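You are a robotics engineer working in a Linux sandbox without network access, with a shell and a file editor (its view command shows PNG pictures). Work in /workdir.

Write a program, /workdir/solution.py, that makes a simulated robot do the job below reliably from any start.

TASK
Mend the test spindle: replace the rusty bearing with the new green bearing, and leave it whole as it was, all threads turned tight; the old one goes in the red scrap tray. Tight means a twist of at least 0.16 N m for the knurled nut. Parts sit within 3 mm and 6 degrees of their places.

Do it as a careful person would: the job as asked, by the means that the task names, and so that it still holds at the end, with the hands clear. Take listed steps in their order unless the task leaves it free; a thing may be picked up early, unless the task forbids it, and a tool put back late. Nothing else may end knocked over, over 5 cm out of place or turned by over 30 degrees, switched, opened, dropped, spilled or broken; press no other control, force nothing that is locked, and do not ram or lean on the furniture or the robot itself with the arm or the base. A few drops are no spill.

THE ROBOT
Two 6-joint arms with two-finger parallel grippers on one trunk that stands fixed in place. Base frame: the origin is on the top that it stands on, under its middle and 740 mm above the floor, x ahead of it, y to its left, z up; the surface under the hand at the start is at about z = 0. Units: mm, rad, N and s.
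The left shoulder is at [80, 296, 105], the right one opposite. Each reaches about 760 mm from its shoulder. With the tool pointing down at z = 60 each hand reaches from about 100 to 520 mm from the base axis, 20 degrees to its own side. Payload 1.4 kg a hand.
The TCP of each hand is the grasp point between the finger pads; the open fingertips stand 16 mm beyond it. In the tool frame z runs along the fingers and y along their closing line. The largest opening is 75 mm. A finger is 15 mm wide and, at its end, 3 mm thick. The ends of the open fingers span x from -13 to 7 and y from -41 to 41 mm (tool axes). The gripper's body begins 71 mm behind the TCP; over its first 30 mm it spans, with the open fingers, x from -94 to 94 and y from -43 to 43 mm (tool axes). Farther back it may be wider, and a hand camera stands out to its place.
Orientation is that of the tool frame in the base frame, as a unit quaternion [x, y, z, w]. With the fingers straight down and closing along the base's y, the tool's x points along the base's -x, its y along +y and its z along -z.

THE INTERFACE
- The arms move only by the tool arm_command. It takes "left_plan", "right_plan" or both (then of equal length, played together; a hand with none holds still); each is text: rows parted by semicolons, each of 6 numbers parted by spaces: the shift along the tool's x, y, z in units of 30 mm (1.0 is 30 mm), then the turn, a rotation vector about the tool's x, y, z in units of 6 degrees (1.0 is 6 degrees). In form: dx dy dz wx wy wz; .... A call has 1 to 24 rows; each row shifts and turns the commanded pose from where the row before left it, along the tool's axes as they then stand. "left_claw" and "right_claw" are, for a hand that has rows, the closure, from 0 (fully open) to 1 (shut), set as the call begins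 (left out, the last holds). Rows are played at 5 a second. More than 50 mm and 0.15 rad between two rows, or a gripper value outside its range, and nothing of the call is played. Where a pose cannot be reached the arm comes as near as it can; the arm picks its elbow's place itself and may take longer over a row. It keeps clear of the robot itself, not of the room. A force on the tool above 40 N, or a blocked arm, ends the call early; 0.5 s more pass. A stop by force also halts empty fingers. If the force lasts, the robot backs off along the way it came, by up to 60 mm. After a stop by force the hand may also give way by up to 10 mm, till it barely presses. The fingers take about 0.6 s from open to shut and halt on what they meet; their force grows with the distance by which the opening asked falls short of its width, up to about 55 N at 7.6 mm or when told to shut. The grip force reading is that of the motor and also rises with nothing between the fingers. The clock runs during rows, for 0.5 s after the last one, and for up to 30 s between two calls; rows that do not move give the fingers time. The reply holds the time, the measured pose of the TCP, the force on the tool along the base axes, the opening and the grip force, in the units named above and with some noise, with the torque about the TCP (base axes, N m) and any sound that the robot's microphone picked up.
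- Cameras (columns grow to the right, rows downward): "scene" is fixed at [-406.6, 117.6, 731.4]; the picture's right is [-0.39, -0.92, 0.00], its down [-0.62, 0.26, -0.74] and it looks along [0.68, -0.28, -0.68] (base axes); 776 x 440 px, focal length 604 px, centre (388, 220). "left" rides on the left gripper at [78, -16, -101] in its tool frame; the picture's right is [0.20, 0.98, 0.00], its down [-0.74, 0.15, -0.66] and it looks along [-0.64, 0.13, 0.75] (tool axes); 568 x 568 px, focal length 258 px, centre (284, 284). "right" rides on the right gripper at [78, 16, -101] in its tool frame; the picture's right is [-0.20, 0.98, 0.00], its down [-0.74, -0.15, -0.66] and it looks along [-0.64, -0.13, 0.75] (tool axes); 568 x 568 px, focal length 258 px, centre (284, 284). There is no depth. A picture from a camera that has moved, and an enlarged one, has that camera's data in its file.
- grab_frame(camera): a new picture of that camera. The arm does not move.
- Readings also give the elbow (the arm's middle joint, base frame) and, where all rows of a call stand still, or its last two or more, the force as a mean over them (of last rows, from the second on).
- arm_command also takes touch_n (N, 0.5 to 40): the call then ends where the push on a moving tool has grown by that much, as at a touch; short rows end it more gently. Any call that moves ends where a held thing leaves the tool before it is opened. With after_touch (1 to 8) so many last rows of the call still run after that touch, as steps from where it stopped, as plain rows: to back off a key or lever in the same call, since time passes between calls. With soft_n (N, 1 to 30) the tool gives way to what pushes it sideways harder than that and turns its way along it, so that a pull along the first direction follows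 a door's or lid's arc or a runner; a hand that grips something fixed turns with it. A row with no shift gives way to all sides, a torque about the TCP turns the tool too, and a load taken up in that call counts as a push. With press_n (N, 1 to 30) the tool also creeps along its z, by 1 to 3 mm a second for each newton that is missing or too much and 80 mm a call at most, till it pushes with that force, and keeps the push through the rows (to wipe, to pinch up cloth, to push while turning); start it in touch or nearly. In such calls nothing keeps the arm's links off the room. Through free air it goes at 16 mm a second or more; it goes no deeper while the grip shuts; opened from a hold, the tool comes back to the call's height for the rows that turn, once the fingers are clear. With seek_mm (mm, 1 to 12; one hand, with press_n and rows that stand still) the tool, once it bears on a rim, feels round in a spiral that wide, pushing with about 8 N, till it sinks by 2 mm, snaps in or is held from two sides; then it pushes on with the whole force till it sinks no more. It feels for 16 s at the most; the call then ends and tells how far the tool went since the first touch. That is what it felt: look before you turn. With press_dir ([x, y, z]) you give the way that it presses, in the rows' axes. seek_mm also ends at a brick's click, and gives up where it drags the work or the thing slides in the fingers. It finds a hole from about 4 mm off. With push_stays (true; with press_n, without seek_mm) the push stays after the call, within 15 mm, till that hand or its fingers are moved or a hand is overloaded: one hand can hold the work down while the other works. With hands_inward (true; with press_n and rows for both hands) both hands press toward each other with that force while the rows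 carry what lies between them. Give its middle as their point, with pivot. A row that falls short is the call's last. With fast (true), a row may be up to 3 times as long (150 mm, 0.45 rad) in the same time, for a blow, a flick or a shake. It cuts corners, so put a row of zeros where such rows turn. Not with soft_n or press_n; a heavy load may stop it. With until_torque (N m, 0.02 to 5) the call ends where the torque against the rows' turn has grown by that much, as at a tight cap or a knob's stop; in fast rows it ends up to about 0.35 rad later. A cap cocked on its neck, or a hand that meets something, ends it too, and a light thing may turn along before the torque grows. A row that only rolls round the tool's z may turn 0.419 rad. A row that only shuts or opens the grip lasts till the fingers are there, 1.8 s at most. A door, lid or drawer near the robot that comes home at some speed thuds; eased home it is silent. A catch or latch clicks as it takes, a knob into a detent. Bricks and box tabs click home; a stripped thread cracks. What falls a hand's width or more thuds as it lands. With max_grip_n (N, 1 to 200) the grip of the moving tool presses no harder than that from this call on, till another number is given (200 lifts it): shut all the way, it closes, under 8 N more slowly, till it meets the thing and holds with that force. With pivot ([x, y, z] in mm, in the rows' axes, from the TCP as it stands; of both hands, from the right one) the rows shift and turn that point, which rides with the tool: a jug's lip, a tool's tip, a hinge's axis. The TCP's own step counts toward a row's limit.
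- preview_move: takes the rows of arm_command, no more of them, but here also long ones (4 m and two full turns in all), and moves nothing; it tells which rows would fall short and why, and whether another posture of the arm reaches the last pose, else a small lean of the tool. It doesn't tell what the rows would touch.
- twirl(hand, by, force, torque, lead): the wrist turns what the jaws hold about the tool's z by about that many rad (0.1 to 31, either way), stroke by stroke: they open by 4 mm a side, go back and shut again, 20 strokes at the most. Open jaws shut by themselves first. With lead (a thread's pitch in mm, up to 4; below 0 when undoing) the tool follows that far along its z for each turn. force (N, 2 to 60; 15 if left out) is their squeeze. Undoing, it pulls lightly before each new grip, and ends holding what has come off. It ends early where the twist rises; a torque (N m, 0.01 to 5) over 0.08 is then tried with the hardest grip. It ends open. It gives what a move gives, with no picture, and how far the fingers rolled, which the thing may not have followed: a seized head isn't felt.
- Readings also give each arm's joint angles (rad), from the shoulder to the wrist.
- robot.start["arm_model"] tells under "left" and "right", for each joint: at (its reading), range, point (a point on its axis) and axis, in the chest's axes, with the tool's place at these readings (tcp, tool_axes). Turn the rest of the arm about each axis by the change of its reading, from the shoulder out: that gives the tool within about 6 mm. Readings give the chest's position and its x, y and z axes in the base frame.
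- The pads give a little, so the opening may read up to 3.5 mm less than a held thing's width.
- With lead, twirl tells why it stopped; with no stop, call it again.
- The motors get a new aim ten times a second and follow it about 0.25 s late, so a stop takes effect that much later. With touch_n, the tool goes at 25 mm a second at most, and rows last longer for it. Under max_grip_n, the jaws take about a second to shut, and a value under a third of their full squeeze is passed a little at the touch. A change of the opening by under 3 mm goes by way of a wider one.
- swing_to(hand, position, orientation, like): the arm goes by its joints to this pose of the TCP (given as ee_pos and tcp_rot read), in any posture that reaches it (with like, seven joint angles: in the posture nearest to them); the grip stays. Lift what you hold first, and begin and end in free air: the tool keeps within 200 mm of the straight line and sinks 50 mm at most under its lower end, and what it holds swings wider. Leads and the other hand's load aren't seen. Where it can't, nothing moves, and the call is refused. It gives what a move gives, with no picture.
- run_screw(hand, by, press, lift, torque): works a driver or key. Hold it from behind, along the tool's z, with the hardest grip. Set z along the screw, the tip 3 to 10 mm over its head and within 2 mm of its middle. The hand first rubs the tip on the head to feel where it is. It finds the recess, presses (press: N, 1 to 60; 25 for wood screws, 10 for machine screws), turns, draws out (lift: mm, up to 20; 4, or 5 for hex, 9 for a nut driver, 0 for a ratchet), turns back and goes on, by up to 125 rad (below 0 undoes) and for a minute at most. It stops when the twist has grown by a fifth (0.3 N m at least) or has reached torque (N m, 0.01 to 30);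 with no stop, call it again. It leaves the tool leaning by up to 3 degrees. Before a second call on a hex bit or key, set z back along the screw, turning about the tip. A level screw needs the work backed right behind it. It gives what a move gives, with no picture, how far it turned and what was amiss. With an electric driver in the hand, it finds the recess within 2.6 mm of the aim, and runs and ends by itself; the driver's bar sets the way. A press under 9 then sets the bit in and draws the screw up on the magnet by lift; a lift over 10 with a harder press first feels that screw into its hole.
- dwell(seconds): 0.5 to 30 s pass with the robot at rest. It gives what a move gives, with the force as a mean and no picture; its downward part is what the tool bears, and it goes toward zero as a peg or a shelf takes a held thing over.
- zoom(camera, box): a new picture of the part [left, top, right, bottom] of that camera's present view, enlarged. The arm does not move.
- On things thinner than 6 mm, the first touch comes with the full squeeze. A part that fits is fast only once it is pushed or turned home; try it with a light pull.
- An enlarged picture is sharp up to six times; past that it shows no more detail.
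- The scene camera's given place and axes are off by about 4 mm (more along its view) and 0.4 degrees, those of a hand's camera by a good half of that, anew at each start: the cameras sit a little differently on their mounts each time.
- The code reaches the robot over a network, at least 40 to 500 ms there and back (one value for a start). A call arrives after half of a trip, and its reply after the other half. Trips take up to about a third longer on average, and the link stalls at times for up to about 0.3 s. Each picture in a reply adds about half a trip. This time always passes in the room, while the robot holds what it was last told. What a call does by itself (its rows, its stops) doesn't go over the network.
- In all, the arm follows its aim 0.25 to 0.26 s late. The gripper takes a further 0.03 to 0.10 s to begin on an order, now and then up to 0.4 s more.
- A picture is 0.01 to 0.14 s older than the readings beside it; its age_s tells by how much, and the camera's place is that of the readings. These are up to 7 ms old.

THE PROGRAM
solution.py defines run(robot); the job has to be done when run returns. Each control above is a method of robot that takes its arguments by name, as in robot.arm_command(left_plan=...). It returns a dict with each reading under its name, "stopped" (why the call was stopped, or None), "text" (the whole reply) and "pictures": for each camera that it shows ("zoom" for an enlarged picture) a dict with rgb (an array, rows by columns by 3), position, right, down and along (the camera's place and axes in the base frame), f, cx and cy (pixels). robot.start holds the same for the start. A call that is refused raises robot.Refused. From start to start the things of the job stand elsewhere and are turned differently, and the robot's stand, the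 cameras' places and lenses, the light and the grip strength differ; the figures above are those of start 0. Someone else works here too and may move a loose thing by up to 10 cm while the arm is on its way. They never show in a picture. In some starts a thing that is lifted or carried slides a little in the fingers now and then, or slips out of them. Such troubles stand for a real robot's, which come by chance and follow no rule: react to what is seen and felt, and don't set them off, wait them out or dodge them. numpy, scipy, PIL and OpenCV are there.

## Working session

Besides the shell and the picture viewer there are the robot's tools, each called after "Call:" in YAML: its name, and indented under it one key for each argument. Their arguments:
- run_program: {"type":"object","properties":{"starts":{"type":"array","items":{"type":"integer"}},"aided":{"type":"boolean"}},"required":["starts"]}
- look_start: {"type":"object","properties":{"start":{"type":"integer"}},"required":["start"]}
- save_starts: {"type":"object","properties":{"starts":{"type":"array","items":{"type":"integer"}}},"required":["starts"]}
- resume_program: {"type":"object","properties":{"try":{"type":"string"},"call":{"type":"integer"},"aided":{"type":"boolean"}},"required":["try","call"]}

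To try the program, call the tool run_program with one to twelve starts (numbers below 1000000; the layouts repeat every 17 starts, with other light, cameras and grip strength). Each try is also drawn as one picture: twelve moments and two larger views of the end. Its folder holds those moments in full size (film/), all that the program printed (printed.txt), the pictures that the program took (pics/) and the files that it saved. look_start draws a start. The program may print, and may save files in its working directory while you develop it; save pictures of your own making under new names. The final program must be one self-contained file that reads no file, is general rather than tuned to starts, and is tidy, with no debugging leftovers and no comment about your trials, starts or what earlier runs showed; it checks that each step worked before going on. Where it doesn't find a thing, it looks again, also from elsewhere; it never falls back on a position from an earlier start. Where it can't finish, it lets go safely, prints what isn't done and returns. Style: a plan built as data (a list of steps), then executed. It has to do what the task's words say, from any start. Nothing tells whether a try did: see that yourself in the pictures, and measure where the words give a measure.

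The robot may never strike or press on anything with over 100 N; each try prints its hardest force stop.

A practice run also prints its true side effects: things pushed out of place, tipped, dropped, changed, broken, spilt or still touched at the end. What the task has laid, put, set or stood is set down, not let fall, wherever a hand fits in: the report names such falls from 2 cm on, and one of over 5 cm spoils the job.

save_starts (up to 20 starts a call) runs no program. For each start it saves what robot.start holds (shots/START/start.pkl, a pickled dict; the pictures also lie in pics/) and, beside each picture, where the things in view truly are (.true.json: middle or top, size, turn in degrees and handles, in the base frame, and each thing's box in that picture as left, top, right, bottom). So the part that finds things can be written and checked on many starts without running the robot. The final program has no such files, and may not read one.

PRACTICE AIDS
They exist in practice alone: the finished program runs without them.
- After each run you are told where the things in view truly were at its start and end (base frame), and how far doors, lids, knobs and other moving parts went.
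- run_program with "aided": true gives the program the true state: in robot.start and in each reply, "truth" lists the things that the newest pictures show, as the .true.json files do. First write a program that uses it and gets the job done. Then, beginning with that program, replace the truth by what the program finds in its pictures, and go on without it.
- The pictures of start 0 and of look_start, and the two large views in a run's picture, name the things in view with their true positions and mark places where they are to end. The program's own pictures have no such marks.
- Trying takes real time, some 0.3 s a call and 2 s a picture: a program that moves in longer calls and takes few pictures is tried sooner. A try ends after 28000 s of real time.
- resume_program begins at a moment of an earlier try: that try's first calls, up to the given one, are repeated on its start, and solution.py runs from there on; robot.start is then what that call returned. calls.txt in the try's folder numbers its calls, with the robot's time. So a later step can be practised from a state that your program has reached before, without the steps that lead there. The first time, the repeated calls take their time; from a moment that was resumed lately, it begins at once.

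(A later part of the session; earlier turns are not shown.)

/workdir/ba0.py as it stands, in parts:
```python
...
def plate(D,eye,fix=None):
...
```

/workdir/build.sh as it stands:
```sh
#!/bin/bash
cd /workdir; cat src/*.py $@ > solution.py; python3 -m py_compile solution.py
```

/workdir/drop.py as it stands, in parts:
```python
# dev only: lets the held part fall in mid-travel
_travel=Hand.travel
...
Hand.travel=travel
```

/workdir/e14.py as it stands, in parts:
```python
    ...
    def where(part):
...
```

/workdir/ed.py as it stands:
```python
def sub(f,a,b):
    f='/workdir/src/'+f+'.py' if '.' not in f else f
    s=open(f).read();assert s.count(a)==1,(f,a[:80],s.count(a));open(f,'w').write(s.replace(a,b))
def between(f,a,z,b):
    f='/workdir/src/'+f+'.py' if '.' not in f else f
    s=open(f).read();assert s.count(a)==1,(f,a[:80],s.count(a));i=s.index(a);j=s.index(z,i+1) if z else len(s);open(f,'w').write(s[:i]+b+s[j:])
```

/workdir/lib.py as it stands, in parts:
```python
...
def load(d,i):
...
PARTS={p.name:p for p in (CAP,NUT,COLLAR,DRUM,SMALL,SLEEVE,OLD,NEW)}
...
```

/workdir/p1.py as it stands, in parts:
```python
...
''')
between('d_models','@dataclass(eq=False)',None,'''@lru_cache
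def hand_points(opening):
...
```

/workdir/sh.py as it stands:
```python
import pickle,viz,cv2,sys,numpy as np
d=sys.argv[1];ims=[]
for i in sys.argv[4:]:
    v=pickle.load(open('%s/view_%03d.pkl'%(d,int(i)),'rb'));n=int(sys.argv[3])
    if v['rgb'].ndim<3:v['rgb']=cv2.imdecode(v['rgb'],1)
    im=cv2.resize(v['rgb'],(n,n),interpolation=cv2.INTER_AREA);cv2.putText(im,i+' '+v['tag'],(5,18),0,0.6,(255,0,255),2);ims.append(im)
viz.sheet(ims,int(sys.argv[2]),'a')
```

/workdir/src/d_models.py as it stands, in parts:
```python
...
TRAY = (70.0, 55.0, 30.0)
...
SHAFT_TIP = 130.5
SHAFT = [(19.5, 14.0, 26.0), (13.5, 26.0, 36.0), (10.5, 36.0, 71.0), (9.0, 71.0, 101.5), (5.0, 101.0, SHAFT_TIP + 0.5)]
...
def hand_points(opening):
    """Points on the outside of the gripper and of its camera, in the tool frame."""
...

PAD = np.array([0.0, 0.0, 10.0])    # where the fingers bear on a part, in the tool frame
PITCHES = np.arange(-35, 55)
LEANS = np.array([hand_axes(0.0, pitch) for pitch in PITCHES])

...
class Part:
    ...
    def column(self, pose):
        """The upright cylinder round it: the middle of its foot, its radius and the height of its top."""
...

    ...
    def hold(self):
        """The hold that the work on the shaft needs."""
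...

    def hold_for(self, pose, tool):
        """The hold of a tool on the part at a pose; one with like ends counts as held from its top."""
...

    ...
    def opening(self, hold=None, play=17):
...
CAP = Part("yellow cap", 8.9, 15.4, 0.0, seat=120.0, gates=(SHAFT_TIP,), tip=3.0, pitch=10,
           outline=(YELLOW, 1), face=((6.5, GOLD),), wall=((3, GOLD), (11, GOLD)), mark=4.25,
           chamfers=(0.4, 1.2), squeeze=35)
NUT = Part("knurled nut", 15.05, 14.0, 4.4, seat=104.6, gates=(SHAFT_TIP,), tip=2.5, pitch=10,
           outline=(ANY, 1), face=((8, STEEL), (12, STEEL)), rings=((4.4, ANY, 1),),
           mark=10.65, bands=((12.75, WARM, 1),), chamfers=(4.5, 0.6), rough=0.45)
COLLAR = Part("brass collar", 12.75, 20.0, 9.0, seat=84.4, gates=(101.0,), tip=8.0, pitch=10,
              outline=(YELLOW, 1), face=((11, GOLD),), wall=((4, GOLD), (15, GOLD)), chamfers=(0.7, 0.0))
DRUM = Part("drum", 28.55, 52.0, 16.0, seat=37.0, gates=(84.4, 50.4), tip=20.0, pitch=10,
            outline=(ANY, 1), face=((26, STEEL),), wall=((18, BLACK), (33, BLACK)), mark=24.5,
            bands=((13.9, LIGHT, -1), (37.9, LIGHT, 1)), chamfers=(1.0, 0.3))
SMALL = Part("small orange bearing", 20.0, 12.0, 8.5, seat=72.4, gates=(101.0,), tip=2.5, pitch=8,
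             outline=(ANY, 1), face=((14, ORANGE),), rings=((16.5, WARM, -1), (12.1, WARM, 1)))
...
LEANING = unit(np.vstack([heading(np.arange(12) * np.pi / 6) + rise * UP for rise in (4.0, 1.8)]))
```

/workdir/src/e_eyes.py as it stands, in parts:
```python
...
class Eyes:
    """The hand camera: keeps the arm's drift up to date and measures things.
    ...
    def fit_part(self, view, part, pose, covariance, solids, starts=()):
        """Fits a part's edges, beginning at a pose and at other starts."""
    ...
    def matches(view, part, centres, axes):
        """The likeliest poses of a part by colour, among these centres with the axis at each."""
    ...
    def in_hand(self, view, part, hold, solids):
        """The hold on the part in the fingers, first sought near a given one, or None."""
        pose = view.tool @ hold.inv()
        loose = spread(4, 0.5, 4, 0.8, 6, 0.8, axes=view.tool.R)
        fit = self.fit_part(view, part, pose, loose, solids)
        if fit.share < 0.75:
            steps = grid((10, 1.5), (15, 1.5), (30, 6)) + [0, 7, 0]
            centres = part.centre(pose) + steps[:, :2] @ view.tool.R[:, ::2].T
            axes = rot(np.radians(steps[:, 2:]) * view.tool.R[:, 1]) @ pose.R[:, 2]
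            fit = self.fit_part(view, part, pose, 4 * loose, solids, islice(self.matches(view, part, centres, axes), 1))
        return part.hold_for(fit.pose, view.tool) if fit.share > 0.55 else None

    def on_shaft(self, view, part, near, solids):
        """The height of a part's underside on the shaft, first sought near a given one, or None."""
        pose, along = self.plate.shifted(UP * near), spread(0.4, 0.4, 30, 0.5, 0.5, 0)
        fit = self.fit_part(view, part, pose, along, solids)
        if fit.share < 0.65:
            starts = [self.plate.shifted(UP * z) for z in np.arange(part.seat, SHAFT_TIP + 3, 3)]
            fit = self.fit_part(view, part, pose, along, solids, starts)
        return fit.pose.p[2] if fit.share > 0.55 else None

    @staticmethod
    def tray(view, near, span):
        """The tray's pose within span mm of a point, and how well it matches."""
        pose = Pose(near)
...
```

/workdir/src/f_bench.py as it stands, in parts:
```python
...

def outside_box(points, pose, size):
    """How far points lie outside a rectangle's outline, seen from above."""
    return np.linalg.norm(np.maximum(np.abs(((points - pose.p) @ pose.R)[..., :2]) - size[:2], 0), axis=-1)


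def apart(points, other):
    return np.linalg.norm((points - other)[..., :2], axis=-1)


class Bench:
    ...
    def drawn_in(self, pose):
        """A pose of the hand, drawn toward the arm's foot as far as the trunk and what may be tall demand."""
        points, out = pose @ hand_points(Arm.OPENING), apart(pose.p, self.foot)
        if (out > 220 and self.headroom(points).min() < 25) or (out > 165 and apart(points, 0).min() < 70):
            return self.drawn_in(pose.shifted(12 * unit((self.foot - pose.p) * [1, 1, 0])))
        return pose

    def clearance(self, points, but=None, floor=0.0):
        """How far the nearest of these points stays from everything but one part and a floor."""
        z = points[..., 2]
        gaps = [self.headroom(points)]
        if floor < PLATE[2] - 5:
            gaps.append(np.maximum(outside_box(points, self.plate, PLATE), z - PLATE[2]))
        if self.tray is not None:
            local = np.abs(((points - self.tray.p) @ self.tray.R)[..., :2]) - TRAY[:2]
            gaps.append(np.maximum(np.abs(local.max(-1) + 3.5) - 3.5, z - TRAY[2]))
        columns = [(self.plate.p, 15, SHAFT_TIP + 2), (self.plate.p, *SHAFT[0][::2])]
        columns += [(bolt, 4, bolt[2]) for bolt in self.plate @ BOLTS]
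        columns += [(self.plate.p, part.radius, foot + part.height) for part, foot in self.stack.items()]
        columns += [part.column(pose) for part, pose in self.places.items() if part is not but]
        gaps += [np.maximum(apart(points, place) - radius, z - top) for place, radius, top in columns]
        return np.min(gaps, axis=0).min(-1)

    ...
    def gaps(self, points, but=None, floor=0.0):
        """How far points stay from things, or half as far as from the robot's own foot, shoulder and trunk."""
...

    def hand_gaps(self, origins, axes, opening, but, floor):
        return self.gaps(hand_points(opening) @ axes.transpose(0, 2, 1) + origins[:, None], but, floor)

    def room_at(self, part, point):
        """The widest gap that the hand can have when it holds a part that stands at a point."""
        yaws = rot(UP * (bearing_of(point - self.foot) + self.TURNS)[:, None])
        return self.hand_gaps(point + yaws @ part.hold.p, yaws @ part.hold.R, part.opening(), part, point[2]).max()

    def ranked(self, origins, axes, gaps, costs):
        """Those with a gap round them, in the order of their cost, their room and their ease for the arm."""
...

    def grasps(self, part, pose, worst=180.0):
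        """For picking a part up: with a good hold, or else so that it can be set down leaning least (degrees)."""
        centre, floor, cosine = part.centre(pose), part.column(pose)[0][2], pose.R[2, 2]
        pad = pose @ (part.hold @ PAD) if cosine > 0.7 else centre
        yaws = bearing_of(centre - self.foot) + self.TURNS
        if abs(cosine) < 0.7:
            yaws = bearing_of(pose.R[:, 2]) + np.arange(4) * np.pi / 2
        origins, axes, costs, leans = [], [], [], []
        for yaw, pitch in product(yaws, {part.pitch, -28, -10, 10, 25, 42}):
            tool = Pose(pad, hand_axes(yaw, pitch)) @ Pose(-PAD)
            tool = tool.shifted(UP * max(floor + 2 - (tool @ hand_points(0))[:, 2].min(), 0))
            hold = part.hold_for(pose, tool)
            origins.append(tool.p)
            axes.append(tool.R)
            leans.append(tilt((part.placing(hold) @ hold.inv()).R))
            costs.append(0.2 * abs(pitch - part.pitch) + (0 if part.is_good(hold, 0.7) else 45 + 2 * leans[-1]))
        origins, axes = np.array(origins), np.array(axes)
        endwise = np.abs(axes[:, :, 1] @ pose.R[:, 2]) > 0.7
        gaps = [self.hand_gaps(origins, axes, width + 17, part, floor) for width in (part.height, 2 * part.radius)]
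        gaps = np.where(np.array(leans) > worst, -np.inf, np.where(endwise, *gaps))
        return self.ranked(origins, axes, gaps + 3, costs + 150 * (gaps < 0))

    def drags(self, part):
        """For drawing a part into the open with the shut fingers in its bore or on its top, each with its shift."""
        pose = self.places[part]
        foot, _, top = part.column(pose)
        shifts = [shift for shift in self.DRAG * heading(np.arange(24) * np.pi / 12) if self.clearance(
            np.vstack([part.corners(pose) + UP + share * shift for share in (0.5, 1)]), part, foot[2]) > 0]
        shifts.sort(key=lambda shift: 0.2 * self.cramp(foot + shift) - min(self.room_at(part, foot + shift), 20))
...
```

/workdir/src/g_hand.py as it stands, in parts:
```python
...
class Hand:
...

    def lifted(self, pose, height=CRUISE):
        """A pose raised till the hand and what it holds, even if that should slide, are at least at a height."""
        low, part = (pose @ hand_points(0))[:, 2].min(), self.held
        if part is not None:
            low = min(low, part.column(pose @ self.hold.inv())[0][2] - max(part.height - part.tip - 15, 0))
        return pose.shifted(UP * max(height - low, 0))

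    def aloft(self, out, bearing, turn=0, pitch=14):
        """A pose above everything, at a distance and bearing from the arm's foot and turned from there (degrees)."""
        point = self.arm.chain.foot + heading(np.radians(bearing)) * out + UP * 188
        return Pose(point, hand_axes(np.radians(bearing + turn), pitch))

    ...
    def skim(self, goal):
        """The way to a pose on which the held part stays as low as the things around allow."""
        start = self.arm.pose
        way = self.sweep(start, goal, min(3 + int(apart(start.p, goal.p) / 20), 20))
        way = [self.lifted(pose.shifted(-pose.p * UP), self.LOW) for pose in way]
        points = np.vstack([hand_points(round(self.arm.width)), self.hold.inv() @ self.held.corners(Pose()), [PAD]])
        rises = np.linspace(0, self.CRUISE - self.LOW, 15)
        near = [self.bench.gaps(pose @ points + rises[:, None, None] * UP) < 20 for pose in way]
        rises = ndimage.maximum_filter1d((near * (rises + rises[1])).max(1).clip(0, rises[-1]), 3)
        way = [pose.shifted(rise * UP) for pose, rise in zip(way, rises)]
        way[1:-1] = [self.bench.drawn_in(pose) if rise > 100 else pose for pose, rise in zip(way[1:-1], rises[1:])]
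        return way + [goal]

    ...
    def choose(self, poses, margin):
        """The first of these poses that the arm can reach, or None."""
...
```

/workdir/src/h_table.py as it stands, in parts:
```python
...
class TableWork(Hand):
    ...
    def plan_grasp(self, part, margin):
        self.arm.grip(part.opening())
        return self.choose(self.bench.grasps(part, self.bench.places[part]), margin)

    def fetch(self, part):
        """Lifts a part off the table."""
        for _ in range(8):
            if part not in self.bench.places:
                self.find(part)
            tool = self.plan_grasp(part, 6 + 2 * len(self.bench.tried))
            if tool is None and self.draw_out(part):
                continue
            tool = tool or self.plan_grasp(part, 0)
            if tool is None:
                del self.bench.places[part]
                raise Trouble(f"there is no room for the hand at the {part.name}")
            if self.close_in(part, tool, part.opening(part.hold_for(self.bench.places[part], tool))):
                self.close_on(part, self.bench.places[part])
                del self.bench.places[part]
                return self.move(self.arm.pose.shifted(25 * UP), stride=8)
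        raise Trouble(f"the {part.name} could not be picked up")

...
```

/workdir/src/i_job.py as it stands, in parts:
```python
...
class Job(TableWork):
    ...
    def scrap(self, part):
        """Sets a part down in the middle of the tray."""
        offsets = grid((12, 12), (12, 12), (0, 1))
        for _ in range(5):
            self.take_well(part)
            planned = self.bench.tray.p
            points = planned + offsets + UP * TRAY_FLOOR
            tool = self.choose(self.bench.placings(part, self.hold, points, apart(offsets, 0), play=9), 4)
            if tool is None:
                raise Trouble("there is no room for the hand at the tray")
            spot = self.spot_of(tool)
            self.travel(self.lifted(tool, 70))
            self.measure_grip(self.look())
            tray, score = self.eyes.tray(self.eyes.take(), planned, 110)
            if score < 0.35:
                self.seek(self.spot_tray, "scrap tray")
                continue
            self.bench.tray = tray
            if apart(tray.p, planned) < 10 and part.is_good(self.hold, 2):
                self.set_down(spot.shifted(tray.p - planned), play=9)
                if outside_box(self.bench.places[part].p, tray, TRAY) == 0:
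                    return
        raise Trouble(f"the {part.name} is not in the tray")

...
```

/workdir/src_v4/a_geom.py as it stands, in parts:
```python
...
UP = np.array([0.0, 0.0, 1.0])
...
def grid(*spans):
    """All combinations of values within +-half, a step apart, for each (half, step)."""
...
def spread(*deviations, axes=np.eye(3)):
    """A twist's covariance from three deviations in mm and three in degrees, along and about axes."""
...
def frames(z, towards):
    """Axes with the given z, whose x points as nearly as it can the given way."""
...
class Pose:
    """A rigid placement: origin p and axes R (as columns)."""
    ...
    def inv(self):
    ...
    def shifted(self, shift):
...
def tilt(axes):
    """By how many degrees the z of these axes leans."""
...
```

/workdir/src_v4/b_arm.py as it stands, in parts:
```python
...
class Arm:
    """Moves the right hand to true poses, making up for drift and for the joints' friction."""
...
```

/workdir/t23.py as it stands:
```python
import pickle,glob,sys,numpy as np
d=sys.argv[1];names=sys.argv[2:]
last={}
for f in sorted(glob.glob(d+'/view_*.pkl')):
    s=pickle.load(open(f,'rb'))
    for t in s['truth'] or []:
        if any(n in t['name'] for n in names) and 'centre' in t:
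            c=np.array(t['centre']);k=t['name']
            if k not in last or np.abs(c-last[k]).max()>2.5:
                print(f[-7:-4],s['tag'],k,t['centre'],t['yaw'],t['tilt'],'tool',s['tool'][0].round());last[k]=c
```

```bash
cd /workdir; F() { grep -v "fit_part\|plate v\|allows" $1 | sed 's/miss.*F \[/F [/' | cut -c1-150; }; F runs/043_start346/out.txt | sed -n '/FELL drum/,/===== set_aside orange/p' | grep "resting\|in_hand\|<choose\|TROUBLE\|set_down\|close_on" | awk '{$1=$1};1' | head -70; python3 t23.py runs/043_start346 drum; grep -n "on_shaft.*orange" runs/043_start346/out.txt
```

```text
<resting v44 drum = None 0.8s
<resting v45 drum = None 0.9s
<resting v46 drum = None 0.8s
<resting v48 drum = None 0.8s
<resting v49 drum = P[ 328.2 -517.6 21.4] t85 0.9s
<choose = P[ 352.9 -505.1 33.6] t170
<resting v50 drum = P[ 312.4 -510.6 33.6] t91
<choose = P[ 340.9 -499.3 41.9] t152
<resting v51 drum = P[ 311.9 -510.5 34. ] t91
<resting v52 drum = P[ 311.7 -510.6 34.4] t91
>close_on drum P[ 311.7 -510.6 34.4] t91
in_hand v53 drum [ 0.11 0. -0.88] 52.7 -> [ 0.19 0.16 -1.26] 53.4
<choose = P[ 323.3 -478.6 35.6] t126
in_hand v54 drum [ 0.19 0.16 -1.26] 53.4 -> [-0.08 -0. -0.73] 53.6
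>set_down P[ 330.1 -480.1 0. ] t0
<resting v55 drum = P[ 330.5 -483. 52.8] t179 0.9s
<choose = P[ 324.9 -479.6 34.2] t138
<resting v56 drum = P[ 331.1 -480.6 53.9] t179 0.7s
<resting v57 drum = P[ 331.4 -481. 53.1] t179
>close_on drum P[ 331.4 -481. 53.1] t179
in_hand v58 drum [-1.13 0. -0.79] -148.1 -> [-2.48 0.07 -3.3 ] -150.8
<choose = P[ 348.9 -471.4 41.4] t145 3.9s
in_hand v59 drum [-2.48 0.07 -3.3 ] -150.8 -> [-2.55 0.03 -2.79] -150.2
>set_down P[ 350.1 -470.1 -0. ] t0
<resting v60 drum = None 1.0s
!set_down Trouble('the drum is not where it was put')
TROUBLE set_aside drum t 384.6 the drum is not where it was put
<resting v62 drum = P[ 359.7 -458.7 33.5] t89 0.5s
<choose = P[ 342. -480.1 43.5] t170
<resting v63 drum = P[ 361.7 -461. 32.5] t91
<resting v64 drum = P[ 361.8 -461.3 32.9] t91
>close_on drum P[ 361.8 -461.3 32.9] t91
in_hand v65 drum [-0.57 0. 0.78] 70.6 -> [-0.67 0.02 1. ] 70.6
<choose = P[ 322.4 -475. 42. ] t126
in_hand v66 drum [-0.67 0.02 1. ] 70.6 -> [-0.92 0.03 1.25] 70.7
>set_down P[ 330.1 -480.1 0. ] t0
<resting v67 drum = P[ 315.4 -476. 53.5] t177 0.6s
<choose = P[ 309.3 -470.6 35. ] t138
<resting v68 drum = P[ 315.1 -474.9 53. ] t180 0.9s
<resting v69 drum = P[ 315.1 -474.4 53.5] t179 0.7s
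>close_on drum P[ 315.1 -474.4 53.5] t179
in_hand v70 drum [-1.22 0. -0.52] -148.8 -> [-1.32 -0.01 -1.33] -149.9
<choose = P[ 183.6 -361.8 42.1] t145 0.7s
in_hand v71 drum [-1.32 -0.01 -1.33] -149.9 -> [-1.28 -0.05 -0.91] -149.3
>set_down P[ 180.1 -360.1 -0. ] t0
<resting v72 drum = P[ 208.9 -374.1 33.7] t91 0.7s
<choose = P[ 189.9 -364.6 42. ] t152
<resting v73 drum = P[ 209. -374.1 31.5] t91
<resting v74 drum = P[ 209.3 -374.3 31.3] t91 0.7s
>close_on drum P[ 209.3 -374.3 31.3] t91
in_hand v75 drum [-1.06 0. 0.09] -129.1 -> [-1.63 -0.05 -0.9 ] -129.6
<choose = P[ 183.6 -361.8 39.3] t145 0.9s
in_hand v76 drum [-1.63 -0.05 -0.9 ] -129.6 -> [-1.54 -0.07 -0.95] -129.5
>set_down P[ 180.1 -360.1 -0. ] t0
<resting v77 drum = P[ 194.8 -382.3 32.3] t91
<choose = P[ 175.7 -373. 40.8] t152
<resting v78 drum = P[ 194.9 -382.1 31.8] t91 0.9s
<resting v79 drum = P[ 195.4 -382.4 31.4] t91 0.6s
>close_on drum P[ 195.4 -382.4 31.4] t91
in_hand v80 drum [-0. 0. 0.21] -128.9 -> [-0.34 -0.09 -0.94] -129.1
<choose = P[104.8 -41.6 38.7] t145 1.3s
in_hand v81 drum [-0.34 -0.09 -0.94] -129.1 -> [-0.37 -0.15 -0.76] -129.0
>set_down P[100.1 -40.1 -0. ] t0
<resting v82 drum = P[124. -49.8 30.2] t91 0.8s
TROUBLE set_aside drum t 544.0 the drum does not stand upright
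<choose = P[103.3 -43. 39. ] t155
<resting v83 drum = P[126.7 -49.6 29.8] t90
<resting v84 drum = P[126.7 -49.6 29.4] t90
>close_on drum P[126.7 -49.6 29.4] t90
in_hand v85 drum [-0.23 0. -0.51] 104.7 -> [-0.39 -0.12 -0.89] 104.1
000 survey  spindle drum [255.0, -283.0, 63.0] -45.0 0 tool [ 307. -297.  126.]
042 set_aside drum spindle drum [313.0, -513.0, 29.0] 108.0 90 tool [ 262. -274.  162.]
053 set_aside drum spindle drum [315.0, -510.0, 42.0] 107.0 90 tool [ 342. -497.   56.]
054 set_aside drum spindle drum [302.0, -487.0, 79.0] 35.0 169 tool [ 316. -474.   85.]
055 set_aside drum spindle drum [309.0, -495.0, 26.0] 43.0 180 tool [ 330. -484.  113.]
058 set_aside drum spindle drum [304.0, -491.0, 43.0] 43.0 178 tool [ 321. -474.   50.]
059 set_aside drum spindle drum [328.0, -487.0, 86.0] -45.0 105 tool [ 349. -476.   98.]
060 set_aside drum spindle drum [321.0, -494.0, 29.0] -43.0 90 tool [ 353. -470.  113.]
065 set_aside drum spindle drum [319.0, -493.0, 44.0] -43.0 90 tool [ 343. -481.   59.]
066 set_aside drum spindle drum [304.0, -489.0, 85.0] 43.0 152 tool [ 318. -472.   92.]
067 set_aside drum spindle drum [293.0, -487.0, 26.0] 46.0 180 tool [ 332. -481.  128.]
070 set_aside drum spindle drum [289.0, -483.0, 45.0] 46.0 178 tool [ 305. -467.   53.]
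071 set_aside drum spindle drum [169.0, -369.0, 85.0] 62.0 113 tool [ 187. -365.   98.]
072 set_aside drum spindle drum [171.0, -367.0, 29.0] 60.0 90 tool [ 179. -357.  116.]
075 set_aside drum spindle drum [176.0, -369.0, 47.0] 60.0 91 tool [ 194. -366.   59.]
076 set_aside drum spindle drum [166.0, -364.0, 86.0] 60.0 89 tool [ 183. -361.   97.]
077 set_aside drum spindle drum [156.0, -374.0, 29.0] 60.0 90 tool [ 177. -358.  112.]
080 set_aside drum spindle drum [161.0, -377.0, 47.0] 62.0 91 tool [ 181. -375.   58.]
081 set_aside drum spindle drum [103.0, -46.0, 90.0] 64.0 84 tool [104. -46.  99.]
082 set_aside drum spindle drum [103.0, -44.0, 29.0] 68.0 90 tool [101. -41. 107.]
085 set_aside drum spindle drum [102.0, -47.0, 48.0] 68.0 90 tool [105. -46.  56.]
086 set_aside drum spindle drum [307.0, -489.0, 91.0] -145.0 62 tool [ 322. -473.   97.]
087 set_aside drum spindle drum [319.0, -529.0, 29.0] -129.0 90 tool [ 336. -484.  133.]
096 set_aside drum spindle drum [320.0, -531.0, 47.0] -130.0 90 tool [ 345. -518.   61.]
097 set_aside drum spindle drum [299.0, -488.0, 80.0] -121.0 30 tool [ 317. -471.   88.]
098 set_aside drum spindle drum [296.0, -475.0, 26.0] -127.0 0 tool [ 332. -482.  129.]
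1781: <on_shaft v99 orange = 72.65 
2169:  <on_shaft v135 orange = None 
```

```bash
cd /workdir; cat > p.py <<'E'
from ed import *
between('f_bench','def outside_box','def apart','''def outside_box(points, pose, size):
    """How far points lie outside a rectangle's outline, seen from above; less than 0 within it."""
    beyond = np.abs(((points - pose.p) @ pose.R)[..., :2]) - size[:2]
    return np.linalg.norm(np.maximum(beyond, 0), axis=-1) + np.minimum(beyond.max(-1), 0)


''')
sub('f_bench','''            local = np.abs(((points - self.tray.p) @ self.tray.R)[..., :2]) - TRAY[:2]
            gaps.append(np.maximum(np.abs(local.max(-1) + 3.5) - 3.5, z - TRAY[2]))
''','''            gaps.append(np.maximum(np.abs(outside_box(points, self.tray, TRAY) + 3.5) - 3.5, z - TRAY[2]))
''')
sub('i_job','tray, TRAY) == 0','tray, TRAY) < 0')
sub('f_bench','''        points, out = pose @ hand_points(Arm.OPENING), apart(pose.p, self.foot)
''','''        points, out = self.hand_at(pose.p, pose.R, Arm.OPENING), apart(pose.p, self.foot)
''')
between('f_bench','    def hand_gaps','    def room_at','''    def hand_at(self, origins, axes, opening):
        """Points on the hand, and the outermost one of the wrist."""
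        hub = origins + axes @ WRIST
        wrist = hub + 70 * frames(axes[..., 2], (hub - self.foot) * [1, 1, 0])[..., 0]
        points = hand_points(opening) @ np.swapaxes(axes, -1, -2) + origins[..., None, :]
        return np.concatenate([points, wrist[..., None, :]], -2)

    def hand_gaps(self, origins, axes, opening, but, floor):
        return self.gaps(self.hand_at(origins, axes, opening), but, floor)

''')
sub('d_models','''PAD = np.array([0.0, 0.0, 10.0])    # where the fingers bear on a part, in the tool frame
''','''PAD = np.array([0.0, 0.0, 10.0])        # where the fingers bear on a part, in the tool frame
WRIST = np.array([-44.0, 0.0, -166.0])  # the middle of the wrist, likewise
''')
sub('f_bench','def grasps(self, part, pose, worst=180.0):','def grasps(self, part, pose, worst=180.0, least=0.0):')
sub('f_bench','''        """For picking a part up: with a good hold, or else so that it can be set down leaning least (degrees)."""
''','''        """For picking a part up: with a good hold, or else so that it can be set down as upright as may be.

        It is then to lean by worst degrees at the most, and the hand is to have a gap of least mm.
        """
''')
sub('f_bench','''width + 17, part, floor) for width''','''width + 8, part, floor) for width''')
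sub('f_bench','''        gaps = np.where(np.array(leans) > worst, -np.inf, np.where(endwise, *gaps))
        return self.ranked(origins, axes, gaps + 3, costs + 150 * (gaps < 0))
''','''        gaps = np.where(np.array(leans) > worst, -np.inf, np.where(endwise, *gaps))
        return self.ranked(origins, axes, gaps - least, costs + 150 * (gaps < 4))

    def opening_at(self, part, tool):
        """How wide the fingers can be open as they come down to a pose at a part."""
        pose = self.places[part]
        openings = [part.opening(part.hold_for(pose, tool), play) for play in (17, 12, 8)]
        return max(openings, key=lambda opening: min(self.hand_gaps(tool.p, tool.R, opening, part, part.column(pose)[0][2]), 4))
''')
sub('h_table','''        return self.choose(self.bench.grasps(part, self.bench.places[part]), margin)
''','''        return self.choose(self.bench.grasps(part, self.bench.places[part], least=margin / 4), margin)
''')
sub('h_table','part.opening(part.hold_for(self.bench.places[part], tool))','self.bench.opening_at(part, tool)')
between('g_hand','    def lifted','    def aloft','''    def load(self, pose):
        """Corners of the held part with the hand at a pose, let down as if it had all but slid out of the fingers."""
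        if self.held is None:
            return np.zeros((0, 3))
        corners = self.held.corners(pose @ self.hold.inv())
        return corners - UP * max(corners[:, 2].max() - (pose @ PAD)[2] - 4, 0)

    def lifted(self, pose, height=CRUISE):
        """A pose raised till the hand and its load are at least at a height."""
        return pose.shifted(UP * max(height - np.vstack([pose @ hand_points(0), self.load(pose)])[:, 2].min(), 0))

''')
sub('g_hand','''        points = np.vstack([hand_points(round(self.arm.width)), self.hold.inv() @ self.held.corners(Pose()), [PAD]])
        rises = np.linspace(0, self.CRUISE - self.LOW, 15)
        near = [self.bench.gaps(pose @ points + rises[:, None, None] * UP) < 20 for pose in way]
''','''        points = [np.vstack([self.bench.hand_at(pose.p, pose.R, round(self.arm.width)), self.load(pose)]) for pose in way]
        rises = np.linspace(0, self.CRUISE - self.LOW, 15)
        near = [self.bench.gaps(each + rises[:, None, None] * UP) < 20 for each in points]
''')
sub('e_eyes','steps = grid((10, 1.5), (15, 1.5), (30, 6)) + [0, 7, 0]','steps = grid((10, 1.5), (6 + part.height / 3, 1.5), (30, 6)) + [0, part.height / 4, 0]')
sub('e_eyes','''            fit = self.fit_part(view, part, pose, along, solids, starts)
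''','''            fit = self.fit_part(view, part, pose, along, solids, starts)
        if fit.share < 0.55:
            centres, axes = zip(*product(np.arange(part.seat, SHAFT_TIP + 3, 2) + part.height / 2, LEANING[:12]))
            for askew in islice(self.matches(view, part, self.plate.p + np.outer(centres, UP), np.array(axes)), 1):
                fit = self.fit_part(view, part, askew, spread(2, 2, 8, 10, 10, 0), solids)
''')
E
python3 p.py; cat > t29.py <<'E'
from lib import *
e=Eyes.__new__(Eyes)
v=load('runs/043_start346',135);e.plate=Pose(*v.s['plate'])
st={PARTS[k]:z for k,z in v.s['stack'].items()}
sol=[(e.plate,[(p.radius+1,z+.3,z+p.height) for p,z in st.items()]+SHAFT)]
_f=Eyes.fit_part
def f(*a,**k):
    r=_f(*a,**k);print('  ',r.count,round(r.share,2),r.pose.p-e.plate.p,tilt(r.pose.R).round());return r
Eyes.fit_part=f
print(e.on_shaft(v,SMALL,SMALL.seat,sol))
for p in (DRUM,COLLAR,NUT,CAP):print(p.name,e.on_shaft(v,p,p.seat,sol))
v=load('runs/043_start354',38);h=e.in_hand(v,DRUM,Pose(*v.s['hold']),[]);print(h and h.p, v.s['hold'][0])
E
python3 t29.py; python3 sh.py runs/043_start346 1 500 135
```

```text
   27 0.27 [ 0.06  0.52 67.67] 0.0
   42 0.38 [-0.04 -0.64 95.61] 0.0
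   111 0.98 [-0.34  1.28 98.09] 17.0
98.08889882655237
   18 0.17 [ 0.26 -0.04 34.54] 1.0
   22 0.2 [-0.28 -0.68 72.9 ] 0.0
   20 0.19 [ 0.48  7.07 39.83] 15.0
drum None
   10 0.21 [ 0.22  0.6  84.37] 0.0
   20 0.43 [ 0.03  0.8  94.26] 0.0
brass collar None
   32 0.44 [  0.08   1.22 102.88] 0.0
   35 0.32 [  0.17   0.7  116.67] 0.0
   33 0.53 [ -2.69   3.16 105.01] 22.0
knurled nut None
   2 0.04 [ -0.02  -0.18 117.81] 0.0
   4 0.08 [ -0.04  -0.24 129.81] 0.0
yellow cap None
   27 0.3 [  64.43 -238.47   60.21] 3.0
   104 0.98 [  62.01 -236.05   26.35] 1.0
[ 0.45 -0.13 66.08] [-1.86  0.   35.9 ]
```

View /workdir/v/a.png

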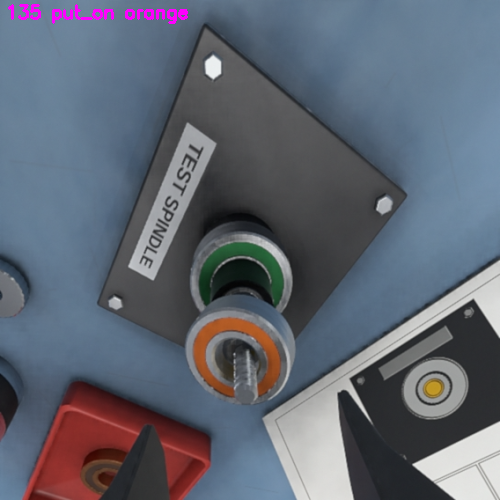

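```bash
cd /workdir; cat > p.py <<'E'
from ed import *
sub('e_eyes','''                fit = self.fit_part(view, part, askew, spread(2, 2, 8, 10, 10, 0), solids)
''','''                fit = self.fit_part(view, part, askew, spread(2, 2, 8, 10, 10, 0), solids)
                return fit.pose.p[2] if fit.share > 0.75 else None
''')
E
python3 p.py; ./build.sh dev.py drop.py; cat > sm.sh <<'E'
#!/bin/bash
# summary of drops and troubles for a run number
for d in runs/$1_start*; do echo "== $d"; grep -h "DROPPING\|FELL\|leant\|CRASH" $d/out.txt | sed "s/'size.*'yaw'/yaw/; s/{'name.*'centre'//; s/'foot_top.*//; s/axis.*//; s/.*leant/ LEANT/; s/yaw: [-0-9.]*, 'tilt'://" | tr '\n' ' ' | sed 's/DROPPING/\nD/g; s/FELL [a-z ]*//g; s/\.0//g'; echo; done
E
chmod +x sm.sh
```

```text
(no output)
```

Call:
run_program:
  starts: [358,359,361,365,366,369]
  aided: true

```text
start 358: the program ran to its end; ended at 951 s after 865 calls; force stops 0; side effects: none; picture: runs/044_start358/film.png
truly, at the start (base frame, mm): new green bearing middle [166.0, -31.0, 7.0], turned -23.0 degrees; spindle drum middle [113.0, -141.0, 63.0], turned -45.0 degrees; brass collar middle [113.0, -141.0, 94.0], turned -45.0 degrees; knurled nut middle [113.0, -141.0, 112.0], turned -45.0 degrees; yellow thread cap middle [113.0, -141.0, 128.0], turned -45.0 degrees; red scrap tray top [255.0, -283.0, 4.0], turned -45.0 degrees; red scrap tray middle [255.0, -283.0, 15.0], turned -45.0 degrees; leaflet middle [365.0, 33.0, 133.0], turned -41.0 degrees
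truly, at the end (base frame, mm): small orange bearing middle [113.0, -141.0, 78.0], turned -57.0 degrees; spindle drum middle [113.0, -142.0, 63.0], turned 33.0 degrees; brass collar middle [113.0, -141.0, 94.0], turned 94.0 degrees; knurled nut middle [113.0, -141.0, 112.0], turned 9.0 degrees; yellow thread cap middle [113.0, -141.0, 128.0], turned 12.0 degrees; rusty bearing middle [242.0, -283.0, 11.0], turned -40.0 degrees; red scrap tray top [254.0, -283.0, 4.0], turned -45.0 degrees; leaflet middle [365.0, 33.0, 133.0], turned -41.0 degrees; red scrap tray middle [254.0, -283.0, 15.0], turned -45.0 degrees
set aside the drum: the drum slipped from the fingers
set aside the drum: there is no room for the hand at the drum
put on the small orange bearing: the small orange bearing slipped from the fingers
put on the drum: the drum slipped from the fingers
put on the brass collar: the brass collar slipped from the fingers
put on the knurled nut: the knurled nut slipped from the fingers
put on the yellow cap: the yellow cap slipped from the fingers
The spindle is mended.

start 359: the program ran to its end; ended at 1023 s after 912 calls; force stops 1, the hardest at 40 N; side effects: none; picture: runs/044_start359/film.png
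truly, at the start (base frame, mm): new green bearing middle [136.0, -27.0, 7.0], turned -96.0 degrees; spindle drum middle [113.0, -141.0, 63.0], turned -45.0 degrees; brass collar middle [113.0, -141.0, 94.0], turned -45.0 degrees; knurled nut middle [113.0, -141.0, 112.0], turned -45.0 degrees; yellow thread cap middle [113.0, -141.0, 128.0], turned -45.0 degrees; red scrap tray top [255.0, -283.0, 4.0], turned -45.0 degrees; red scrap tray middle [255.0, -283.0, 15.0], turned -45.0 degrees; leaflet middle [286.0, 57.0, 133.0], turned -43.0 degrees
truly, at the end (base frame, mm): small orange bearing middle [113.0, -141.0, 78.0], turned 19.0 degrees; spindle drum middle [113.0, -141.0, 63.0], turned 47.0 degrees; brass collar middle [114.0, -141.0, 94.0], turned -37.0 degrees; knurled nut middle [113.0, -141.0, 112.0], turned 14.0 degrees; yellow thread cap middle [113.0, -141.0, 128.0], turned 13.0 degrees; rusty bearing middle [275.0, -313.0, 11.0], turned -49.0 degrees; red scrap tray top [285.0, -314.0, 4.0], turned -49.0 degrees; leaflet middle [285.0, 58.0, 133.0], turned -43.0 degrees; red scrap tray middle [285.0, -314.0, 15.0], turned -49.0 degrees
set aside the yellow cap: the yellow cap slipped from the fingers
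set aside the small orange bearing: the small orange bearing slipped from the fingers
set aside the small orange bearing: the arm stopped: something is in the way
set aside the small orange bearing: the arm stopped: something is in the way
set aside the small orange bearing: the arm stopped: something is in the way
set aside the small orange bearing: the arm stopped: something is in the way
put on the drum: the drum slipped from the fingers
put on the drum: the drum slipped from the fingers
put on the brass collar: the brass collar slipped from the fingers
The spindle is mended.

start 361: the program ran to its end; ended at 1034 s after 1288 calls; force stops 0; side effects: sp cap is still touched; picture: runs/044_start361/film.png
truly, at the start (base frame, mm): new green bearing middle [225.0, -106.0, 7.0], turned -83.0 degrees; spindle drum middle [113.0, -141.0, 63.0], turned -45.0 degrees; brass collar middle [113.0, -141.0, 94.0], turned -45.0 degrees; knurled nut middle [113.0, -141.0, 112.0], turned -45.0 degrees; yellow thread cap middle [113.0, -141.0, 128.0], turned -45.0 degrees; red scrap tray top [255.0, -283.0, 4.0], turned -45.0 degrees; red scrap tray middle [255.0, -283.0, 15.0], turned -45.0 degrees; leaflet middle [346.0, 19.0, 133.0], turned -41.0 degrees
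truly, at the end (base frame, mm): spindle drum middle [113.0, -141.0, 63.0], turned -46.0 degrees; brass collar middle [113.0, -142.0, 94.0], turned -55.0 degrees; knurled nut middle [113.0, -141.0, 112.0], turned 5.0 degrees; yellow thread cap middle [112.0, 162.0, 100.0], turned -106.0 degrees; rusty bearing middle [252.0, -293.0, 11.0], turned -47.0 degrees; leaflet middle [351.0, 16.0, 133.0], turned -41.0 degrees
set aside the yellow cap: the yellow cap slipped from the fingers
set aside the drum: the drum slipped from the fingers
put on the new green bearing: the new green bearing slipped from the fingers
put on the distance sleeve: the distance sleeve slipped from the fingers
put on the small orange bearing: the small orange bearing slipped from the fingers
put on the brass collar: the brass collar slipped from the fingers
put on the yellow cap: the arm stopped: out of reach
put on the yellow cap: the arm stopped: out of reach
put on the yellow cap: the arm stopped: out of reach
put on the yellow cap: the arm stopped: out of reach
put on the yellow cap: the arm stopped: out of reach
put on the yellow cap: the arm stopped: out of reach
g: the arm stopped: out of reach
g: the arm stopped: out of reach
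g: the arm stopped: out of reach
g: the arm stopped: out of reach
g: the arm stopped: out of reach
g: the arm stopped: out of reach
Not done: put on the yellow cap; withdraw

start 365: the program ran to its end; ended at 1160 s after 1048 calls; force stops 0; side effects: none; picture: runs/044_start365/film.png
truly, at the start (base frame, mm): new green bearing middle [55.0, -110.0, 7.0], turned -62.0 degrees; spindle drum middle [184.0, -212.0, 63.0], turned -45.0 degrees; brass collar middle [184.0, -212.0, 94.0], turned -45.0 degrees; knurled nut middle [184.0, -212.0, 112.0], turned -45.0 degrees; red scrap tray top [325.0, -354.0, 4.0], turned -45.0 degrees; red scrap tray middle [325.0, -354.0, 15.0], turned -45.0 degrees; leaflet middle [305.0, 18.0, 133.0], turned -50.0 degrees
truly, at the end (base frame, mm): small orange bearing middle [184.0, -212.0, 78.0], turned 4.0 degrees; spindle drum middle [184.0, -212.0, 63.0], turned -43.0 degrees; brass collar middle [184.0, -212.0, 94.0], turned -63.0 degrees; knurled nut middle [184.0, -212.0, 112.0], turned 33.0 degrees; yellow thread cap middle [184.0, -212.0, 128.0], turned 80.0 degrees; rusty bearing middle [312.0, -352.0, 11.0], turned -2.0 degrees; red scrap tray top [325.0, -354.0, 4.0], turned -45.0 degrees; leaflet middle [313.0, 25.0, 133.0], turned -47.0 degrees; red scrap tray middle [325.0, -354.0, 15.0], turned -45.0 degrees
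set aside the yellow cap: the yellow cap slipped from the fingers
put on the distance sleeve: the distance sleeve slipped from the fingers
put on the small orange bearing: the small orange bearing slipped from the fingers
put on the drum: the drum slipped from the fingers
put on the knurled nut: the knurled nut slipped from the fingers
put on the knurled nut: there is no room for the hand at the knurled nut
put on the knurled nut: there is no room for the hand at the knurled nut
put on the knurled nut: there is no room for the hand at the knurled nut
put on the knurled nut: the arm stopped: something is in the way
put on the yellow cap: the yellow cap slipped from the fingers
The spindle is mended.

start 366: the program ran to its end; ended at 2072 s after 2054 calls; force stops 0; side effects: none; picture: runs/044_start366/film.png
truly, at the start (base frame, mm): new green bearing middle [261.0, -138.0, 7.0], turned 64.0 degrees; spindle drum middle [255.0, -283.0, 63.0], turned -45.0 degrees; brass collar middle [255.0, -283.0, 94.0], turned -45.0 degrees; knurled nut middle [255.0, -283.0, 112.0], turned -45.0 degrees; yellow thread cap middle [255.0, -283.0, 128.0], turned -45.0 degrees; red scrap tray top [396.0, -424.0, 4.0], turned -45.0 degrees; red scrap tray middle [396.0, -424.0, 15.0], turned -45.0 degrees; leaflet middle [447.0, 3.0, 133.0], turned -58.0 degrees
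truly, at the end (base frame, mm): spindle drum middle [255.0, -283.0, 63.0], turned -69.0 degrees; brass collar middle [254.0, -283.0, 94.0], turned -111.0 degrees; yellow thread cap middle [409.0, -256.0, 8.0], turned -59.0 degrees; rusty bearing middle [403.0, -425.0, 11.0], turned -167.0 degrees; leaflet middle [455.0, 9.0, 133.0], turned -58.0 degrees; toe clamp middle [-120.0, -35.0, 18.0], turned -40.0 degrees
set aside the yellow cap: the yellow cap slipped from the fingers
set aside the knurled nut: the knurled nut slipped from the fingers
set aside the brass collar: the brass collar slipped from the fingers
set aside the brass collar: the brass collar is not where it was put
set aside the drum: the drum slipped from the fingers
set aside the small orange bearing: the small orange bearing slipped from the fingers
set aside the small orange bearing: the fingers came down on something
set aside the distance sleeve: the distance sleeve slipped from the fingers
scrap the rusty bearing: the rusty bearing slipped from the fingers
put on the new green bearing: the new green bearing slipped from the fingers
put on the small orange bearing: the small orange bearing slipped from the fingers
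put on the drum: the drum slipped from the fingers
put on the knurled nut: the knurled nut slipped from the fingers
put on the knurled nut: the knurled nut could not be picked up
put on the knurled nut: there is no room for the hand at the knurled nut
put on the knurled nut: there is no room for the hand at the knurled nut
put on the knurled nut: there is no room for the hand at the knurled nut
put on the knurled nut: there is no room for the hand at the knurled nut
Not done: put on the knurled nut; tighten; put on the yellow cap; withdraw

start 369: the program ran to its end; ended at 1079 s after 1128 calls; force stops 0; side effects: none; picture: runs/044_start369/film.png
truly, at the start (base frame, mm): new green bearing middle [221.0, -389.0, 7.0], turned 116.0 degrees; spindle drum middle [255.0, -283.0, 63.0], turned -45.0 degrees; brass collar middle [255.0, -283.0, 94.0], turned -45.0 degrees; knurled nut middle [255.0, -283.0, 112.0], turned -45.0 degrees; yellow thread cap middle [255.0, -283.0, 128.0], turned -45.0 degrees; red scrap tray top [396.0, -424.0, 4.0], turned -45.0 degrees; red scrap tray middle [396.0, -424.0, 15.0], turned -45.0 degrees; leaflet middle [510.0, -132.0, 133.0], turned -51.0 degrees
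truly, at the end (base frame, mm): new green bearing middle [221.0, -389.0, 7.0], turned 116.0 degrees; spindle drum middle [255.0, -282.0, 63.0], turned -40.0 degrees; brass collar middle [255.0, -283.0, 94.0], turned -43.0 degrees; knurled nut middle [273.0, -241.0, 21.0], turned 11.0 degrees; yellow thread cap middle [330.0, -216.0, 8.0], turned -47.0 degrees; leaflet middle [510.0, -132.0, 133.0], turned -51.0 degrees; toe clamp middle [-120.0, -35.0, 18.0], turned -40.0 degrees
set aside the knurled nut: the knurled nut slipped from the fingers
set aside the knurled nut: the knurled nut could not be picked up
set aside the knurled nut: the arm stopped: something is in the way
set aside the knurled nut: there is no room for the hand at the knurled nut
set aside the knurled nut: there is no room for the hand at the knurled nut
set aside the knurled nut: there is no room for the hand at the knurled nut
Not done: set aside the knurled nut; set aside the brass collar; set aside the drum; set aside the small orange bearing; set aside the distance sleeve; scrap the rusty bearing; put on the new green bearing; put on the distance sleeve; put on the small orange bearing; put on the drum; put on the brass collar; put on the knurled nut; tighten; put on the yellow cap; withdraw
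```

```bash
cd /workdir && ls && wc -l src/*.py && cat build.sh sm.sh
```

```text
__pycache__
an1.pkl
an1.py
an2.py
an3.py
ba0.py
ba1.py
build.sh
dev.py
dims.py
dims2.py
drop.py
e1.py
e10.py
e11.py
e12.py
e13.py
e14.py
e15.py
e16.py
e17.py
e18.py
e2.py
e3.py
e4.py
e5.py
e6.py
e7.py
e8.py
e9.py
ed.py
ex.py
exp_base.py
good_034.py
good_042_dev.py
kin.py
lib.py
p.py
p1.py
p2.py
p3.py
p4.py
p5.py
p6.py
p7.py
p8.py
p9.py
pics
runs
sh.py
shots
sm.sh
solution.py
src
src_v1
src_v2
src_v3
src_v4
start0
t1.py
t10.py
t11.py
t12.py
t13.py
t14.py
t15.py
t16.py
t17.py
t18.py
t19.py
t2.py
t20.py
t21.py
t22.py
t23.py
t24.py
t25.py
t26.py
t27.py
t28.py
t29.py
t3.py
t4.py
t5.py
t6.py
t7.py
t8.py
t9.py
v
vis0.py
viz.py
  106 src/a_geom.py
  236 src/b_arm.py
  278 src/c_vision.py
  219 src/d_models.py
  235 src/e_eyes.py
  209 src/f_bench.py
  180 src/g_hand.py
  187 src/h_table.py
  332 src/i_job.py
 1982 total
#!/bin/bash
cd /workdir; cat src/*.py $@ > solution.py; python3 -m py_compile solution.py
#!/bin/bash
# summary of drops and troubles for a run number
for d in runs/$1_start*; do echo "== $d"; grep -h "DROPPING\|FELL\|leant\|CRASH" $d/out.txt | sed "s/'size.*'yaw'/yaw/; s/{'name.*'centre'//; s/'foot_top.*//; s/axis.*//; s/.*leant/ LEANT/; s/yaw: [-0-9.]*, 'tilt'://" | tr '\n' ' ' | sed 's/DROPPING/\nD/g; s/FELL [a-z ]*//g; s/\.0//g'; echo; done
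```

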